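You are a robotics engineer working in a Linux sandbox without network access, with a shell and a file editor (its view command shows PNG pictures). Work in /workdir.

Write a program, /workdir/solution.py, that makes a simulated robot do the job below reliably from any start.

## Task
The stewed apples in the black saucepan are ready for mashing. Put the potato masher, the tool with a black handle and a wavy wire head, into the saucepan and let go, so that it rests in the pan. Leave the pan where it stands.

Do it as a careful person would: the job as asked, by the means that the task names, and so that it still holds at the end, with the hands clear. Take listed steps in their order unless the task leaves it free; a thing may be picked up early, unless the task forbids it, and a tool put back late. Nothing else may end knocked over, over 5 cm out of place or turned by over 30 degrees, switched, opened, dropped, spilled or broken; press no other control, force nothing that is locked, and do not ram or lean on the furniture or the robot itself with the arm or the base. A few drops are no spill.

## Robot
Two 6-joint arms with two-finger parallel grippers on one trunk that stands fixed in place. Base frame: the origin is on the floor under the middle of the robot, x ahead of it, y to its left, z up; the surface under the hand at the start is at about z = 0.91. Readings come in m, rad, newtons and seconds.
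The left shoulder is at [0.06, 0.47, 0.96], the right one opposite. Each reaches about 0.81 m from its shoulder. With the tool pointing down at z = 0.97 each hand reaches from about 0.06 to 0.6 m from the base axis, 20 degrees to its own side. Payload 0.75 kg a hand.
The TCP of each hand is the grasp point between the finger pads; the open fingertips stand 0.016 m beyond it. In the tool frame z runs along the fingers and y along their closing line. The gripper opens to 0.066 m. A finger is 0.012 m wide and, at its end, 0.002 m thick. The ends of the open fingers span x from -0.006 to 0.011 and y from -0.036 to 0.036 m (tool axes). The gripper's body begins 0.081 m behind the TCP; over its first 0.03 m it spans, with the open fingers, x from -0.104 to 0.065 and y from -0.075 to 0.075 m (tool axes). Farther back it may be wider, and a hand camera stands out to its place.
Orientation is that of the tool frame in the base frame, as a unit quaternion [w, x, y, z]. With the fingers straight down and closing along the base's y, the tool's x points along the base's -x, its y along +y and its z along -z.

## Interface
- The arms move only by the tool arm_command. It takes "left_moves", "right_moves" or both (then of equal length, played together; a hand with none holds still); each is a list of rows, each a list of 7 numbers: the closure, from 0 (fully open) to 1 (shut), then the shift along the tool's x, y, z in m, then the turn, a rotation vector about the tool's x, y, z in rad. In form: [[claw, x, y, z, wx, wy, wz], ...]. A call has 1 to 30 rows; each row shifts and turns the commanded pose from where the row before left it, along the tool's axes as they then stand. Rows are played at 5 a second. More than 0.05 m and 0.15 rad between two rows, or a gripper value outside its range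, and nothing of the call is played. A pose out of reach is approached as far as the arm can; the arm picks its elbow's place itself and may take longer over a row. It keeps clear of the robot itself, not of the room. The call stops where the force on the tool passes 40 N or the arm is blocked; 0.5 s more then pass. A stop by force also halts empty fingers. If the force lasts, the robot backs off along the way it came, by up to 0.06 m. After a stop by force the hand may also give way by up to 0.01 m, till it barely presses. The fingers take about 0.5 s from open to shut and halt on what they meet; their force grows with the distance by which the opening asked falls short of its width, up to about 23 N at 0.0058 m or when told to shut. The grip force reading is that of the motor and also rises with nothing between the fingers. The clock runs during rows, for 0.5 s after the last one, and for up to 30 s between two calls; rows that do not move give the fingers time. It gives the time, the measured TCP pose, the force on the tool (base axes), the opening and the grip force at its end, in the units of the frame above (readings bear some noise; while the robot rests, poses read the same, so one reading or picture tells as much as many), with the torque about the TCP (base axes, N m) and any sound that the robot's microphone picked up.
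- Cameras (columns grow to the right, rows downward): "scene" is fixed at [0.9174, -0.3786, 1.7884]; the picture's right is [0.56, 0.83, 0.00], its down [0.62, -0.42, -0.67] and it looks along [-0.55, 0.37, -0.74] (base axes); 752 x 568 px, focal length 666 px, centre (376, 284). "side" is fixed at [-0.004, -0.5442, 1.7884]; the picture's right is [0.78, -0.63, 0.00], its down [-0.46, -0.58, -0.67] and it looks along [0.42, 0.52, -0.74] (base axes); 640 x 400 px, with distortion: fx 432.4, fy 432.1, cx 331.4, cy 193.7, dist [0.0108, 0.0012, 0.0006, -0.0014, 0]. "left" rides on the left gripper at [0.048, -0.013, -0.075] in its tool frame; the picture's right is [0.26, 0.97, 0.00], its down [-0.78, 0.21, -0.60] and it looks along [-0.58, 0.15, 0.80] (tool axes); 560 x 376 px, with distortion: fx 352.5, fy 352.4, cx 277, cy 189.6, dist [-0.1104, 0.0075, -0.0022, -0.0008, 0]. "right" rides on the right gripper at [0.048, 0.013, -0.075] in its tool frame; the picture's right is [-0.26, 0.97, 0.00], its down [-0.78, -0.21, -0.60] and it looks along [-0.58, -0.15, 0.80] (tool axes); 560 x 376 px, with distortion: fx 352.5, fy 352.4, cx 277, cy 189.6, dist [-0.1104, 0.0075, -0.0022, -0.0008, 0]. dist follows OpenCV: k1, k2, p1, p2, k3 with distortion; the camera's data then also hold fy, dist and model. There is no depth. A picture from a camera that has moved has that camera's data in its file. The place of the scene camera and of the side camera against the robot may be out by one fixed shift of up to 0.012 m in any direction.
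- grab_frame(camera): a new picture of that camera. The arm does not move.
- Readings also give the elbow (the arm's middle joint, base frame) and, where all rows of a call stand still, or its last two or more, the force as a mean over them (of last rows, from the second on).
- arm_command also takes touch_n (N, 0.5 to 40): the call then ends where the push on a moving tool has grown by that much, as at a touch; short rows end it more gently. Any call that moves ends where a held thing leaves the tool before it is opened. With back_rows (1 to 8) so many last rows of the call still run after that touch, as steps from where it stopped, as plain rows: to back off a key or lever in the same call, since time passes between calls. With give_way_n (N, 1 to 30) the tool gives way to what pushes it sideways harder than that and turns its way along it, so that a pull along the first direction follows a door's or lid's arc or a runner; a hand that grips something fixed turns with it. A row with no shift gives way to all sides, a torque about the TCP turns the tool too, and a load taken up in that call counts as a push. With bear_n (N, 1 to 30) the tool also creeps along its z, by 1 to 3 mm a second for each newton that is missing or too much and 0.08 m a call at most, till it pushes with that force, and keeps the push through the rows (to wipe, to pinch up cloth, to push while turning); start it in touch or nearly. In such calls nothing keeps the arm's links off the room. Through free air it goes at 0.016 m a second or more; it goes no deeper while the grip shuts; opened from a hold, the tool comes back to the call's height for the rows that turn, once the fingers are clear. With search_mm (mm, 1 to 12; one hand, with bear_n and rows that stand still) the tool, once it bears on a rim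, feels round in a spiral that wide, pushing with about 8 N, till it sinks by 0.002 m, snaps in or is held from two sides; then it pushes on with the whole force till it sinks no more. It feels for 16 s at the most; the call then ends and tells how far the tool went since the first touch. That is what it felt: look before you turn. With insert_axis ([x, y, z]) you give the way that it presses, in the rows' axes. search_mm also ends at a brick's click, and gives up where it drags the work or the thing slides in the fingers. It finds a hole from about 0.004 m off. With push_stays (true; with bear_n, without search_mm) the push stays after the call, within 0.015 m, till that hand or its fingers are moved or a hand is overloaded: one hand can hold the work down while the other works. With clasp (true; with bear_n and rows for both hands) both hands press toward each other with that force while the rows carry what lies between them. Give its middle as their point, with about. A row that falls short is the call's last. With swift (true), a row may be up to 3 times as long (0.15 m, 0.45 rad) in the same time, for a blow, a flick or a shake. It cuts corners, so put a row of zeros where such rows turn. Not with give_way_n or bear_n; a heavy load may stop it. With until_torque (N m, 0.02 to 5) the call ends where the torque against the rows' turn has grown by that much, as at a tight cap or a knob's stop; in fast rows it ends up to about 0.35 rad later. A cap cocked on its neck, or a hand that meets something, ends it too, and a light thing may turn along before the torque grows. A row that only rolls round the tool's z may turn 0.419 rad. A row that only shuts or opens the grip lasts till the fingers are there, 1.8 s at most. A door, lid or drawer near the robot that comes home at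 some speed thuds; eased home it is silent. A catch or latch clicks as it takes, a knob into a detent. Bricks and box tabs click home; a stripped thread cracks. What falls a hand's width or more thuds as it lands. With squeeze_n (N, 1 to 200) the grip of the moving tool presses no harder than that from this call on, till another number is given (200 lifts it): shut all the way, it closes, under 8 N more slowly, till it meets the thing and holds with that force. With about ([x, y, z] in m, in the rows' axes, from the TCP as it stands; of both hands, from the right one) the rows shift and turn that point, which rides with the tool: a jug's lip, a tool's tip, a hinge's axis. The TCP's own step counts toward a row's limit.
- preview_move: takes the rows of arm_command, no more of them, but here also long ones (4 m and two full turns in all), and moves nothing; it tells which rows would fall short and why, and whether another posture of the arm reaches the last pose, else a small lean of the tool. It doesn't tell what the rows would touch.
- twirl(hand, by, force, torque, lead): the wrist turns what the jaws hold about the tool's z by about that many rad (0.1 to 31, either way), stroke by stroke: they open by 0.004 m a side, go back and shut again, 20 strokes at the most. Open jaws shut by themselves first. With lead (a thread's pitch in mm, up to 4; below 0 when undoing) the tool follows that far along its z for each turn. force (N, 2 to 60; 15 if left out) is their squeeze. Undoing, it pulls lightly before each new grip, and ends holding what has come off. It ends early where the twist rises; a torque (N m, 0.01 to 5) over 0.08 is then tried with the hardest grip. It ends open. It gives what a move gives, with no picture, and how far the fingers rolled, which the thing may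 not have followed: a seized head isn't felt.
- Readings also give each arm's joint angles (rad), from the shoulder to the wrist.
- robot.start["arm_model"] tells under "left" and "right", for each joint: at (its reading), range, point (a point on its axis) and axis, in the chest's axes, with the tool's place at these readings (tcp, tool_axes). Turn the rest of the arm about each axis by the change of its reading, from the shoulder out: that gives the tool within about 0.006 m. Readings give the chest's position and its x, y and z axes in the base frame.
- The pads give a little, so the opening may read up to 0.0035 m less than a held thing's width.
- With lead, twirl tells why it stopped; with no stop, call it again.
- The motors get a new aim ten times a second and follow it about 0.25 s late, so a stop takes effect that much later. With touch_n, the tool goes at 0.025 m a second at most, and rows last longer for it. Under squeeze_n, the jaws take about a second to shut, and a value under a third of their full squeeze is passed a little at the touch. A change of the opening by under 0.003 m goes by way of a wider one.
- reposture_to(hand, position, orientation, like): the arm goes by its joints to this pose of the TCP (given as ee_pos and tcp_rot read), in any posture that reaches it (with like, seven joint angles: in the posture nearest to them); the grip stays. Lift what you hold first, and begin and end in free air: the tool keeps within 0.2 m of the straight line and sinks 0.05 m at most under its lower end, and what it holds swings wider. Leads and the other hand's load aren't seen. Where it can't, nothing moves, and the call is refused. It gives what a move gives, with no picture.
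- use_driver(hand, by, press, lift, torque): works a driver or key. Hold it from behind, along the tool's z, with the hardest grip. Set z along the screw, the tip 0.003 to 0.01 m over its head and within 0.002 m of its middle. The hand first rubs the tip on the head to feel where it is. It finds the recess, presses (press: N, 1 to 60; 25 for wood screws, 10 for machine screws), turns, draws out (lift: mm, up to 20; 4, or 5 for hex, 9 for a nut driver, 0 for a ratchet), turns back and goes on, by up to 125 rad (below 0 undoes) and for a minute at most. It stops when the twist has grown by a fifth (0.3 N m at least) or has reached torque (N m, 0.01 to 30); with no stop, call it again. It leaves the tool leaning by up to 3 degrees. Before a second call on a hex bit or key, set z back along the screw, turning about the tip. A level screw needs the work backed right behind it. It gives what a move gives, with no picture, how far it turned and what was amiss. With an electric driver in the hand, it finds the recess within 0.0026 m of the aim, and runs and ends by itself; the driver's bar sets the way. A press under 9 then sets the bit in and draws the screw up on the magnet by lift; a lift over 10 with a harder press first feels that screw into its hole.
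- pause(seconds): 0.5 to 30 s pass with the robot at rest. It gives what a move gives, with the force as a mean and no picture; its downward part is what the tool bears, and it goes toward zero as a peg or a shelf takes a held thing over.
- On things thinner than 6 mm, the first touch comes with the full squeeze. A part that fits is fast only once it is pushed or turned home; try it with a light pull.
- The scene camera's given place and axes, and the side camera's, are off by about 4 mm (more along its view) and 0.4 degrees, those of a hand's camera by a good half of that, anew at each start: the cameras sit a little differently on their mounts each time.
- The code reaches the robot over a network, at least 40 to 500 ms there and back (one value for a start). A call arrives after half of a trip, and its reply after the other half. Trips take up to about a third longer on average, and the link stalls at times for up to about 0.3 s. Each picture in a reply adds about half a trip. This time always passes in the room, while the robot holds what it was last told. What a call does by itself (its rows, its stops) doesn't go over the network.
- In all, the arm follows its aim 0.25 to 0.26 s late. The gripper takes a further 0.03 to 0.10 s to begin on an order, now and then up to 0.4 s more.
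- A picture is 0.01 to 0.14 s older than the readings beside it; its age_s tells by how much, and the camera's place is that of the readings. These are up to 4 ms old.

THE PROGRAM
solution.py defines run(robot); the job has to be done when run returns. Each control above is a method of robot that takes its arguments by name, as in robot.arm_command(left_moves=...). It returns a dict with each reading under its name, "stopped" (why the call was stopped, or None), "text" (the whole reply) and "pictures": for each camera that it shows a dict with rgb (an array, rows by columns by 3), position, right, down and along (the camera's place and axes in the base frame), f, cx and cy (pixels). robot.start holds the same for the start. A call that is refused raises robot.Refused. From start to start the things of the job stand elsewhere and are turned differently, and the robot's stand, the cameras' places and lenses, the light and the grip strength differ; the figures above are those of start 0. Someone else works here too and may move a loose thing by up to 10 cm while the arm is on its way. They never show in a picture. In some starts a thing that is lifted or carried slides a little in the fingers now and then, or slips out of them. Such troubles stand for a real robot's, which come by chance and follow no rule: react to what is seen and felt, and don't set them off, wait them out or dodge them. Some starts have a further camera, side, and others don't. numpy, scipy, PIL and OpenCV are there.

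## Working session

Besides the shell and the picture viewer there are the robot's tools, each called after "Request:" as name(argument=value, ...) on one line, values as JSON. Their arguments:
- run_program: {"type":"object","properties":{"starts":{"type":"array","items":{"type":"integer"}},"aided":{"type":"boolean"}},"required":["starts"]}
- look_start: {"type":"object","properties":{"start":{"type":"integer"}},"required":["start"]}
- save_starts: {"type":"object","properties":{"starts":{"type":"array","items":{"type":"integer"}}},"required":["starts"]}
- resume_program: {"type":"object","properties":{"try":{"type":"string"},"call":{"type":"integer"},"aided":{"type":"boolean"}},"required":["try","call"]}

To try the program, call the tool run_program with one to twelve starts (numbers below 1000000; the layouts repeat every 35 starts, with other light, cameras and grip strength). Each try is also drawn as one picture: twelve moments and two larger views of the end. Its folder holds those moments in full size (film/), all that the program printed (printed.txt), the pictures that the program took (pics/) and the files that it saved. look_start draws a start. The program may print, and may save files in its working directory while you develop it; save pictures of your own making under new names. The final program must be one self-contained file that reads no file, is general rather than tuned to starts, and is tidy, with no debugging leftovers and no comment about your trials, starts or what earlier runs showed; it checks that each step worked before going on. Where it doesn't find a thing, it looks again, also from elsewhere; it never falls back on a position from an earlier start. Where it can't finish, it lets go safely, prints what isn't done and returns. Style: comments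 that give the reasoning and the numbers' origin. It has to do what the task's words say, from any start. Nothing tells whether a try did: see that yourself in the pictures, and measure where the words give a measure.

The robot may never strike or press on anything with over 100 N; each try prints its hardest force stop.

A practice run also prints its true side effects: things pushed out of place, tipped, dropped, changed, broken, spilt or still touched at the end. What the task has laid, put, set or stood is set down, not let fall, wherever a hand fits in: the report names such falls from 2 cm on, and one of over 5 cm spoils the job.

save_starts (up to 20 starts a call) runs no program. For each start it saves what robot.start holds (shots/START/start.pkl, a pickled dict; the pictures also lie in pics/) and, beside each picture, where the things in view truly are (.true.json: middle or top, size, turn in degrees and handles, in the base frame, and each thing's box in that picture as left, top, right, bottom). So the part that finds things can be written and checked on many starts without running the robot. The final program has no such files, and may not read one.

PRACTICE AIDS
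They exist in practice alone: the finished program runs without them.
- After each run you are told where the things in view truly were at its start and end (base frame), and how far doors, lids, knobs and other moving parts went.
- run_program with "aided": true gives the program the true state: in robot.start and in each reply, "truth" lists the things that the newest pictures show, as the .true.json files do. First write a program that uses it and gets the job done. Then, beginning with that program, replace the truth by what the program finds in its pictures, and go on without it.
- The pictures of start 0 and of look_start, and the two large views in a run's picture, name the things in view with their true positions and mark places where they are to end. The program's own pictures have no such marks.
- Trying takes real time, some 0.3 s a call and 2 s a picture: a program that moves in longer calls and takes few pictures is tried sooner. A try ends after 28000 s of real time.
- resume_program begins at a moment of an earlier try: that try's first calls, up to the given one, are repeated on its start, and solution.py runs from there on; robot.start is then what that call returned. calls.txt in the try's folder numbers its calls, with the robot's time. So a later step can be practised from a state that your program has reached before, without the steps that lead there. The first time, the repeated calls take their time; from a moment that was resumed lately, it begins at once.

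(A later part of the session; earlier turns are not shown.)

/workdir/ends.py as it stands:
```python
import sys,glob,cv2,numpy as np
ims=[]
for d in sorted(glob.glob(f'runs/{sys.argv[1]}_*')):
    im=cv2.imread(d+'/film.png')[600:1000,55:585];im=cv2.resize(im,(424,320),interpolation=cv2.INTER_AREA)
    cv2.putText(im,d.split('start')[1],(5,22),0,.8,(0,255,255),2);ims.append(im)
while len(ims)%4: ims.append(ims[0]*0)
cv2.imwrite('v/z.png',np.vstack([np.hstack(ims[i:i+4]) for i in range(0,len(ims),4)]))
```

View /workdir/v/z.png

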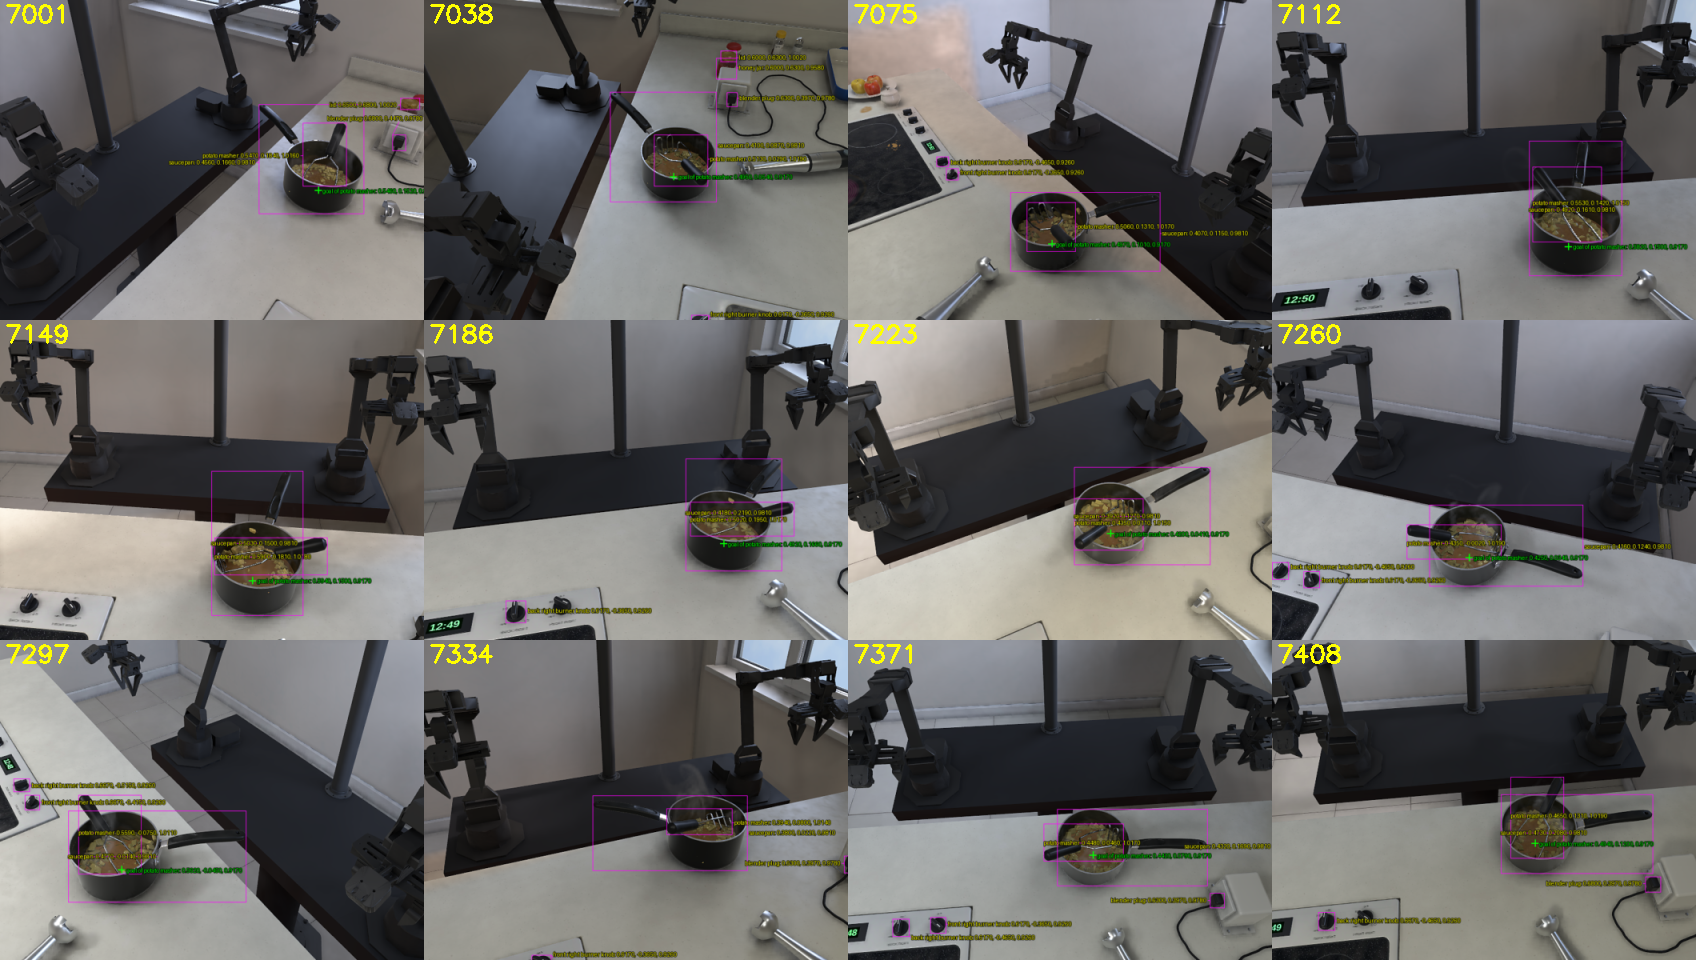

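Request:
run_program(starts=[7024,7060,7096,7132,7168,7204,7240,7276,7312,7348,7384,7420])

```text
start 7024: the program ran to its end; ended at 156 s after 53 calls; force stops 0; side effects: none; picture: runs/028_start7024/film.png
truly, at the start (base frame, m): potato masher middle [0.665, -0.158, 0.939], turned -77.0 degrees; saucepan middle [0.398, -0.026, 0.981], turned 2.0 degrees; blender plug middle [0.63, 0.447, 0.978], turned 0.0 degrees; back right burner knob middle [0.617, -0.415, 0.926], turned to 0.0 degrees (shut 0.0, open 245.0); lid middle [0.6, 0.68, 1.002], turned 90.0 degrees; honey jar middle [0.6, 0.68, 0.958], turned 90.0 degrees; front right burner knob middle [0.617, -0.315, 0.926], turned to 230.0 degrees (shut 0.0, open 245.0)
truly, at the end (base frame, m): potato masher middle [0.407, 0.03, 1.015], turned -140.0 degrees; saucepan middle [0.398, -0.026, 0.981], turned 2.0 degrees; blender plug middle [0.63, 0.447, 0.978], turned 0.0 degrees; lid middle [0.6, 0.68, 1.002], turned 90.0 degrees; back right burner knob middle [0.617, -0.415, 0.926], turned to 0.0 degrees (shut 0.0, open 245.0); honey jar middle [0.6, 0.68, 0.958], turned 90.0 degrees; front right burner knob middle [0.617, -0.315, 0.926], turned to 230.0 degrees (shut 0.0, open 245.0)
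truly, parts that move: back right burner knob turns from 0 (shut) to 245 (open) degrees: 0 at the start, 0 to 0 on the way, 0 at the end; front right burner knob turns from 0 (shut) to 245 (open) degrees: 230 at the start, 230 to 230 on the way, 230 at the end; oven knob turns from 0 (shut) to 245 (open) degrees: 0 at the start, 0 to 0 on the way, 0 at the end; blender rotor turns from 0 (shut) to 360 (open) degrees: 0 at the start, 0 to 0 on the way, 0 at the end
Done: the masher rests in the saucepan.

start 7060: the program ran to its end; ended at 142 s after 49 calls; force stops 0; side effects: none; picture: runs/028_start7060/film.png
truly, at the start (base frame, m): potato masher middle [0.551, -0.225, 0.939], turned -79.0 degrees; saucepan middle [0.423, 0.162, 0.981], turned -119.0 degrees; lid middle [0.6, 0.63, 1.002], turned 90.0 degrees; blender plug middle [0.63, 0.397, 0.978], turned 0.0 degrees; back right burner knob middle [0.617, -0.465, 0.926], turned to 0.0 degrees (shut 0.0, open 245.0); honey jar middle [0.6, 0.63, 0.958], turned 90.0 degrees; front right burner knob middle [0.617, -0.365, 0.926], turned to 230.0 degrees (shut 0.0, open 245.0)
truly, at the end (base frame, m): potato masher middle [0.473, 0.09, 1.017], turned 132.0 degrees; saucepan middle [0.423, 0.162, 0.981], turned -119.0 degrees; lid middle [0.6, 0.63, 1.002], turned 90.0 degrees; blender plug middle [0.63, 0.397, 0.978], turned 0.0 degrees; back right burner knob middle [0.617, -0.465, 0.926], turned to 0.0 degrees (shut 0.0, open 245.0); honey jar middle [0.6, 0.63, 0.958], turned 90.0 degrees; front right burner knob middle [0.617, -0.365, 0.926], turned to 230.0 degrees (shut 0.0, open 245.0)
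truly, parts that move: back right burner knob turns from 0 (shut) to 245 (open) degrees: 0 at the start, 0 to 0 on the way, 0 at the end; front right burner knob turns from 0 (shut) to 245 (open) degrees: 230 at the start, 230 to 230 on the way, 230 at the end; blender rotor turns from 0 (shut) to 360 (open) degrees: 0 at the start, 0 to 0 on the way, 0 at the end
Done: the masher rests in the saucepan.

start 7096: the program ran to its end; ended at 192 s after 67 calls; force stops 0; side effects: none; picture: runs/028_start7096/film.png
truly, at the start (base frame, m): potato masher middle [0.368, -0.126, 0.939], turned 148.0 degrees; saucepan middle [0.42, 0.207, 0.981], turned -68.0 degrees; blender plug middle [0.63, 0.497, 0.978], turned 0.0 degrees; back right burner knob middle [0.617, -0.365, 0.926], turned to 0.0 degrees (shut 0.0, open 245.0); lid middle [0.6, 0.73, 1.002], turned 90.0 degrees; oven knob middle [0.617, -0.655, 0.926], turned to 0.0 degrees (shut 0.0, open 245.0); front right burner knob middle [0.617, -0.265, 0.926], turned to 230.0 degrees (shut 0.0, open 245.0); honey jar middle [0.6, 0.73, 0.958], turned 90.0 degrees
truly, at the end (base frame, m): potato masher middle [0.5, 0.261, 1.016], turned 11.0 degrees; saucepan middle [0.42, 0.207, 0.981], turned -68.0 degrees; blender plug middle [0.63, 0.497, 0.978], turned 0.0 degrees; back right burner knob middle [0.617, -0.365, 0.926], turned to 0.0 degrees (shut 0.0, open 245.0); lid middle [0.6, 0.73, 1.002], turned 90.0 degrees; oven knob middle [0.617, -0.655, 0.926], turned to 0.0 degrees (shut 0.0, open 245.0)
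truly, parts that move: back right burner knob turns from 0 (shut) to 245 (open) degrees: 0 at the start, 0 to 0 on the way, 0 at the end; oven knob turns from 0 (shut) to 245 (open) degrees: 0 at the start, 0 to 0 on the way, 0 at the end; front right burner knob turns from 0 (shut) to 245 (open) degrees: 230 at the start, 230 to 230 on the way, 230 at the end; blender rotor turns from 0 (shut) to 360 (open) degrees: 0 at the start, 0 to 0 on the way, 0 at the end
Done: the masher rests in the saucepan.

start 7132: the program ran to its end; ended at 91 s after 35 calls; force stops 0; side effects: none; picture: runs/028_start7132/film.png
truly, at the start (base frame, m): potato masher middle [0.396, -0.192, 0.939], turned 107.0 degrees; saucepan middle [0.382, 0.192, 0.981], turned 167.0 degrees; blender plug middle [0.63, 0.447, 0.978], turned 0.0 degrees; back right burner knob middle [0.617, -0.415, 0.926], turned to 0.0 degrees (shut 0.0, open 245.0); lid middle [0.6, 0.68, 1.002], turned 90.0 degrees; honey jar middle [0.6, 0.68, 0.958], turned 90.0 degrees; front right burner knob middle [0.617, -0.315, 0.926], turned to 230.0 degrees (shut 0.0, open 245.0)
truly, at the end (base frame, m): potato masher middle [0.369, 0.076, 1.016], turned -130.0 degrees; saucepan middle [0.382, 0.192, 0.981], turned 167.0 degrees; blender plug middle [0.63, 0.447, 0.978], turned 0.0 degrees; lid middle [0.6, 0.68, 1.002], turned 90.0 degrees; back right burner knob middle [0.617, -0.415, 0.926], turned to 0.0 degrees (shut 0.0, open 245.0); honey jar middle [0.6, 0.68, 0.958], turned 90.0 degrees; front right burner knob middle [0.617, -0.315, 0.926], turned to 230.0 degrees (shut 0.0, open 245.0)
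truly, parts that move: back right burner knob turns from 0 (shut) to 245 (open) degrees: 0 at the start, 0 to 0 on the way, 0 at the end; front right burner knob turns from 0 (shut) to 245 (open) degrees: 230 at the start, 230 to 230 on the way, 230 at the end; blender rotor turns from 0 (shut) to 360 (open) degrees: 0 at the start, 0 to 0 on the way, 0 at the end
Done: the masher rests in the saucepan.

start 7168: the program ran to its end; ended at 274 s after 102 calls; force stops 1, the hardest at 43 N; side effects: none; picture: runs/028_start7168/film.png
truly, at the start (base frame, m): potato masher middle [0.479, -0.114, 0.939], turned 140.0 degrees; saucepan middle [0.416, 0.227, 0.981], turned -111.0 degrees; blender plug middle [0.63, 0.497, 0.978], turned 0.0 degrees; back right burner knob middle [0.617, -0.365, 0.926], turned to 0.0 degrees (shut 0.0, open 245.0); lid middle [0.6, 0.73, 1.002], turned 90.0 degrees; oven knob middle [0.617, -0.655, 0.926], turned to 0.0 degrees (shut 0.0, open 245.0); front right burner knob middle [0.617, -0.265, 0.926], turned to 230.0 degrees (shut 0.0, open 245.0); honey jar middle [0.6, 0.73, 0.958], turned 90.0 degrees
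truly, at the end (base frame, m): potato masher middle [0.505, 0.214, 1.013], turned -15.0 degrees; saucepan middle [0.416, 0.227, 0.981], turned -111.0 degrees; blender plug middle [0.63, 0.497, 0.978], turned 0.0 degrees; back right burner knob middle [0.617, -0.365, 0.926], turned to 0.0 degrees (shut 0.0, open 245.0); oven knob middle [0.617, -0.655, 0.926], turned to 0.0 degrees (shut 0.0, open 245.0)
truly, parts that move: back right burner knob turns from 0 (shut) to 245 (open) degrees: 0 at the start, 0 to 0 on the way, 0 at the end; oven knob turns from 0 (shut) to 245 (open) degrees: 0 at the start, 0 to 0 on the way, 0 at the end; front right burner knob turns from 0 (shut) to 245 (open) degrees: 230 at the start, 230 to 230 on the way, 230 at the end; blender rotor turns from 0 (shut) to 360 (open) degrees: 0 at the start, 0 to 0 on the way, 0 at the end; pantry cupboard left door turns from 0 (shut) to 100 (open) degrees: 0 at the start, 0 to 0 on the way, 0 at the end
Trying again: held like this, the masher can't be set into the pan
Trying again: the saucepan is not where it was seen
Done: the masher rests in the saucepan.

start 7204: the program ran to its end; ended at 80 s after 31 calls; force stops 0; side effects: none; picture: runs/028_start7204/film.png
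truly, at the start (base frame, m): potato masher middle [0.545, -0.207, 0.939], turned 167.0 degrees; saucepan middle [0.447, 0.152, 0.981], turned -173.0 degrees; lid middle [0.65, 0.63, 1.002], turned 90.0 degrees; blender plug middle [0.68, 0.397, 0.978], turned 0.0 degrees; back right burner knob middle [0.667, -0.465, 0.926], turned to 0.0 degrees (shut 0.0, open 245.0); honey jar middle [0.65, 0.63, 0.958], turned 90.0 degrees; front right burner knob middle [0.667, -0.365, 0.926], turned to 230.0 degrees (shut 0.0, open 245.0)
truly, at the end (base frame, m): potato masher middle [0.456, 0.028, 1.019], turned -153.0 degrees; saucepan middle [0.447, 0.152, 0.981], turned -173.0 degrees; lid middle [0.65, 0.63, 1.002], turned 90.0 degrees; blender plug middle [0.68, 0.397, 0.978], turned 0.0 degrees; honey jar middle [0.65, 0.63, 0.958], turned 90.0 degrees; back right burner knob middle [0.667, -0.465, 0.926], turned to 0.0 degrees (shut 0.0, open 245.0)
truly, parts that move: back right burner knob turns from 0 (shut) to 245 (open) degrees: 0 at the start, 0 to 0 on the way, 0 at the end; front right burner knob turns from 0 (shut) to 245 (open) degrees: 230 at the start, 230 to 230 on the way, 230 at the end; blender rotor turns from 0 (shut) to 360 (open) degrees: 0 at the start, 0 to 0 on the way, 0 at the end
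Done: the masher rests in the saucepan.

start 7240: the program ran to its end; ended at 228 s after 75 calls; force stops 0; side effects: none; picture: runs/028_start7240/film.png
truly, at the start (base frame, m): potato masher middle [0.468, -0.282, 0.939], turned 123.0 degrees; saucepan middle [0.434, 0.017, 0.981], turned -71.0 degrees; lid middle [0.6, 0.58, 1.002], turned 90.0 degrees; honey jar middle [0.6, 0.58, 0.958], turned 90.0 degrees; back right burner knob middle [0.617, -0.515, 0.926], turned to 0.0 degrees (shut 0.0, open 245.0); front right burner knob middle [0.617, -0.415, 0.926], turned to 230.0 degrees (shut 0.0, open 245.0); blender plug middle [0.63, 0.347, 0.978], turned 0.0 degrees
truly, at the end (base frame, m): potato masher middle [0.532, 0.007, 1.016], turned -147.0 degrees; saucepan middle [0.434, 0.017, 0.981], turned -71.0 degrees; lid middle [0.6, 0.58, 1.002], turned 90.0 degrees; honey jar middle [0.6, 0.58, 0.958], turned 90.0 degrees; blender plug middle [0.63, 0.347, 0.978], turned 0.0 degrees; back right burner knob middle [0.617, -0.515, 0.926], turned to 0.0 degrees (shut 0.0, open 245.0); front right burner knob middle [0.617, -0.415, 0.926], turned to 230.0 degrees (shut 0.0, open 245.0)
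truly, parts that move: back right burner knob turns from 0 (shut) to 245 (open) degrees: 0 at the start, 0 to 0 on the way, 0 at the end; front right burner knob turns from 0 (shut) to 245 (open) degrees: 230 at the start, 230 to 230 on the way, 230 at the end; blender rotor turns from 0 (shut) to 360 (open) degrees: 0 at the start, 0 to 0 on the way, 0 at the end
Trying again: the masher slipped out of the fingers
Trying again: the fingers didn't get round the masher
Done: the masher rests in the saucepan.

start 7276: the program ran to its end; ended at 153 s after 53 calls; force stops 0; side effects: none; picture: runs/028_start7276/film.png
truly, at the start (base frame, m): potato masher middle [0.403, -0.213, 0.939], turned 167.0 degrees; saucepan middle [0.416, 0.131, 0.981], turned -71.0 degrees; lid middle [0.6, 0.63, 1.002], turned 90.0 degrees; blender plug middle [0.63, 0.397, 0.978], turned 0.0 degrees; back right burner knob middle [0.617, -0.465, 0.926], turned to 0.0 degrees (shut 0.0, open 245.0); honey jar middle [0.6, 0.63, 0.958], turned 90.0 degrees; front right burner knob middle [0.617, -0.365, 0.926], turned to 230.0 degrees (shut 0.0, open 245.0)
truly, at the end (base frame, m): potato masher middle [0.498, 0.172, 1.015], turned 16.0 degrees; saucepan middle [0.421, 0.127, 0.981], turned -73.0 degrees; lid middle [0.6, 0.63, 1.002], turned 90.0 degrees; blender plug middle [0.63, 0.397, 0.978], turned 0.0 degrees; honey jar middle [0.6, 0.63, 0.958], turned 90.0 degrees; back right burner knob middle [0.617, -0.465, 0.926], turned to 0.0 degrees (shut 0.0, open 245.0); front right burner knob middle [0.617, -0.365, 0.926], turned to 230.0 degrees (shut 0.0, open 245.0)
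truly, parts that move: back right burner knob turns from 0 (shut) to 245 (open) degrees: 0 at the start, 0 to 0 on the way, 0 at the end; front right burner knob turns from 0 (shut) to 245 (open) degrees: 230 at the start, 230 to 230 on the way, 230 at the end; blender rotor turns from 0 (shut) to 360 (open) degrees: 0 at the start, 0 to 0 on the way, 0 at the end
Done: the masher rests in the saucepan.

start 7312: the program ran to its end; ended at 285 s after 84 calls; force stops 0; side effects: none; picture: runs/028_start7312/film.png
truly, at the start (base frame, m): potato masher middle [0.931, -0.211, 0.939], turned -75.0 degrees; saucepan middle [0.455, -0.066, 0.981], turned -66.0 degrees
truly, at the end (base frame, m): potato masher middle [0.556, -0.066, 1.017], turned -154.0 degrees; saucepan middle [0.455, -0.066, 0.981], turned -66.0 degrees
truly, parts that move: front right burner knob turns from 0 (shut) to 245 (open) degrees: 230 at the start, 230 to 230 on the way, 230 at the end; back right burner knob turns from 0 (shut) to 245 (open) degrees: 0 at the start, 0 to 0 on the way, 0 at the end; blender rotor turns from 0 (shut) to 360 (open) degrees: 0 at the start, 0 to 0 on the way, 0 at the end; oven knob turns from 0 (shut) to 245 (open) degrees: 0 at the start, 0 to 0 on the way, 0 at the end
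Trying again: stopped in row 13 (right hand): the held thing left the tool; the commanded pose is now the measured one
Trying again: the masher is not where it was seen
Done: the masher rests in the saucepan.

start 7348: the program ran to its end; ended at 86 s after 33 calls; force stops 0; side effects: none; picture: runs/028_start7348/film.png
truly, at the start (base frame, m): potato masher middle [0.507, -0.193, 0.939], turned 77.0 degrees; saucepan middle [0.415, 0.12, 0.981], turned -124.0 degrees; lid middle [0.6, 0.63, 1.002], turned 90.0 degrees; blender plug middle [0.63, 0.397, 0.978], turned 0.0 degrees; back right burner knob middle [0.617, -0.465, 0.926], turned to 0.0 degrees (shut 0.0, open 245.0); honey jar middle [0.6, 0.63, 0.958], turned 90.0 degrees; front right burner knob middle [0.617, -0.365, 0.926], turned to 230.0 degrees (shut 0.0, open 245.0)
truly, at the end (base frame, m): potato masher middle [0.49, 0.031, 1.014], turned -153.0 degrees; saucepan middle [0.415, 0.12, 0.981], turned -124.0 degrees; lid middle [0.6, 0.63, 1.002], turned 90.0 degrees; blender plug middle [0.63, 0.397, 0.978], turned 0.0 degrees; honey jar middle [0.6, 0.63, 0.958], turned 90.0 degrees; back right burner knob middle [0.617, -0.465, 0.926], turned to 0.0 degrees (shut 0.0, open 245.0); front right burner knob middle [0.617, -0.365, 0.926], turned to 230.0 degrees (shut 0.0, open 245.0)
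truly, parts that move: back right burner knob turns from 0 (shut) to 245 (open) degrees: 0 at the start, 0 to 0 on the way, 0 at the end; front right burner knob turns from 0 (shut) to 245 (open) degrees: 230 at the start, 230 to 230 on the way, 230 at the end; blender rotor turns from 0 (shut) to 360 (open) degrees: 0 at the start, 0 to 0 on the way, 0 at the end
Done: the masher rests in the saucepan.

start 7384: the program ran to its end; ended at 91 s after 32 calls; force stops 0; side effects: none; picture: runs/028_start7384/film.png
truly, at the start (base frame, m): potato masher middle [0.53, -0.249, 0.939], turned 90.0 degrees; saucepan middle [0.399, 0.055, 0.981], turned -91.0 degrees; lid middle [0.6, 0.58, 1.002], turned 90.0 degrees; honey jar middle [0.6, 0.58, 0.958], turned 90.0 degrees; blender plug middle [0.63, 0.347, 0.978], turned 0.0 degrees; back right burner knob middle [0.617, -0.515, 0.926], turned to 0.0 degrees (shut 0.0, open 245.0); front right burner knob middle [0.617, -0.415, 0.926], turned to 230.0 degrees (shut 0.0, open 245.0)
truly, at the end (base frame, m): potato masher middle [0.492, 0.011, 1.017], turned -156.0 degrees; saucepan middle [0.399, 0.055, 0.981], turned -91.0 degrees; lid middle [0.6, 0.58, 1.002], turned 90.0 degrees; honey jar middle [0.6, 0.58, 0.958], turned 90.0 degrees; blender plug middle [0.63, 0.347, 0.978], turned 0.0 degrees; back right burner knob middle [0.617, -0.515, 0.926], turned to 0.0 degrees (shut 0.0, open 245.0); front right burner knob middle [0.617, -0.415, 0.926], turned to 230.0 degrees (shut 0.0, open 245.0)
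truly, parts that move: back right burner knob turns from 0 (shut) to 245 (open) degrees: 0 at the start, 0 to 0 on the way, 0 at the end; front right burner knob turns from 0 (shut) to 245 (open) degrees: 230 at the start, 230 to 230 on the way, 230 at the end; blender rotor turns from 0 (shut) to 360 (open) degrees: 0 at the start, 0 to 0 on the way, 0 at the end
Done: the masher rests in the saucepan.

start 7420: the program ran to its end; ended at 383 s after 107 calls; force stops 0; side effects: blender was pushed out of place; picture: runs/028_start7420/film.png
truly, at the start (base frame, m): potato masher middle [0.414, -0.253, 0.939], turned 98.0 degrees; saucepan middle [0.411, 0.041, 0.981], turned -78.0 degrees; lid middle [0.6, 0.58, 1.002], turned 90.0 degrees; honey jar middle [0.6, 0.58, 0.958], turned 90.0 degrees; back right burner knob middle [0.617, -0.515, 0.926], turned to 0.0 degrees (shut 0.0, open 245.0); blender plug middle [0.63, 0.347, 0.978], turned 0.0 degrees; front right burner knob middle [0.617, -0.415, 0.926], turned to 230.0 degrees (shut 0.0, open 245.0)
truly, at the end (base frame, m): potato masher middle [0.468, 0.047, 1.01], turned -41.0 degrees; saucepan middle [0.411, 0.042, 0.981], turned -77.0 degrees; lid middle [0.6, 0.58, 1.002], turned 90.0 degrees; honey jar middle [0.6, 0.58, 0.958], turned 90.0 degrees; blender plug middle [0.63, 0.347, 0.978], turned 0.0 degrees; back right burner knob middle [0.617, -0.515, 0.926], turned to 0.0 degrees (shut 0.0, open 245.0); front right burner knob middle [0.617, -0.415, 0.926], turned to 230.0 degrees (shut 0.0, open 245.0)
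truly, parts that move: back right burner knob turns from 0 (shut) to 245 (open) degrees: 0 at the start, 0 to 0 on the way, 0 at the end; front right burner knob turns from 0 (shut) to 245 (open) degrees: 230 at the start, 230 to 230 on the way, 230 at the end; blender rotor turns from 0 (shut) to 360 (open) degrees: 0 at the start, 0 to 0 on the way, 0 at the end; blender button slides from 0 (shut) to 3 (open) mm: -0 at the start, -0 to -0 on the way, -0 at the end
Trying again: the masher slipped out of the fingers
Trying again: the fingers didn't get round the masher
Trying again: the fingers didn't get round the masher
Trying again: the fingers didn't get round the masher
Done: the masher rests in the saucepan.
```

```bash
cd /workdir && python ends.py 028 && wc -l src/*.py solution.py && cat runs/028_start7420/calls.txt | cut -c1-150 | head -130
```

```text
    45 src/dbg.py
   603 src/p1.py
   508 src/p1_old.py
   340 src/p2.py
   533 src/p3.py
  1476 solution.py
  3505 total
1 0.1 s grab_frame
2 0.6 s grab_frame
3 36.5 s arm_command
4 36.7 s grab_frame
5 37.1 s grab_frame
6 37.9 s grab_frame
7 44.0 s arm_command
8 44.2 s grab_frame
9 47.2 s arm_command
10 47.4 s grab_frame
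11 49.8 s arm_command
12 50.8 s arm_command
13 52.6 s arm_command
14 54.8 s arm_command
15 55.0 s grab_frame
16 61.5 s arm_command
17 63.3 s arm_command
18 65.1 s arm_command
19 71.0 s arm_command
20 71.2 s grab_frame
21 71.6 s grab_frame
22 107.4 s arm_command
23 107.6 s grab_frame
24 110.6 s arm_command
25 110.8 s grab_frame
26 114.2 s arm_command
27 115.3 s arm_command
28 116.8 s arm_command
29 123.5 s arm_command
30 124.8 s arm_command
31 125.0 s grab_frame
32 125.3 s grab_frame
33 160.4 s arm_command
34 160.6 s grab_frame
35 163.6 s arm_command
36 163.8 s grab_frame
37 167.7 s arm_command
38 169.1 s arm_command
39 170.9 s arm_command
40 177.7 s arm_command
41 179.2 s arm_command
42 179.4 s grab_frame
43 179.8 s grab_frame
44 212.5 s arm_command
45 212.8 s grab_frame
46 215.7 s arm_command
47 215.9 s grab_frame
48 219.6 s arm_command
49 221.5 s arm_command
50 222.7 s arm_command
51 229.3 s arm_command
52 231.1 s arm_command
53 231.3 s grab_frame
54 231.7 s grab_frame
55 266.0 s arm_command
56 266.2 s grab_frame
57 269.2 s arm_command
58 269.5 s grab_frame
59 272.7 s arm_command
60 274.6 s arm_command
61 275.9 s arm_command
62 278.0 s arm_command
63 283.5 s arm_command
64 286.2 s arm_command
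65 287.7 s arm_command
66 292.2 s arm_command
67 292.4 s grab_frame
68 292.7 s grab_frame
69 324.8 s arm_command
70 325.0 s grab_frame
71 325.4 s grab_frame
72 326.1 s grab_frame
73 331.1 s arm_command
74 331.3 s grab_frame
75 334.4 s arm_command
76 334.5 s grab_frame
77 337.0 s arm_command
78 338.3 s arm_command
79 339.7 s arm_command
80 341.6 s arm_command
81 343.3 s arm_command
82 343.5 s grab_frame
83 349.1 s arm_command
84 349.4 s grab_frame
85 349.9 s grab_frame
86 350.3 s grab_frame
87 353.3 s arm_command
88 353.5 s grab_frame
89 356.0 s arm_command
90 357.1 s arm_command
91 358.2 s arm_command
92 358.4 s grab_frame
93 360.8 s arm_command
94 361.9 s arm_command
95 363.2 s arm_command
96 363.4 s grab_frame
97 365.8 s arm_command
98 366.7 s arm_command
99 367.6 s arm_command
100 367.8 s grab_frame
101 371.7 s arm_command
102 373.2 s arm_command
103 374.8 s arm_command
104 375.0 s grab_frame
105 382.1 s arm_command
106 382.3 s grab_frame
107 382.7 s grab_frame
```

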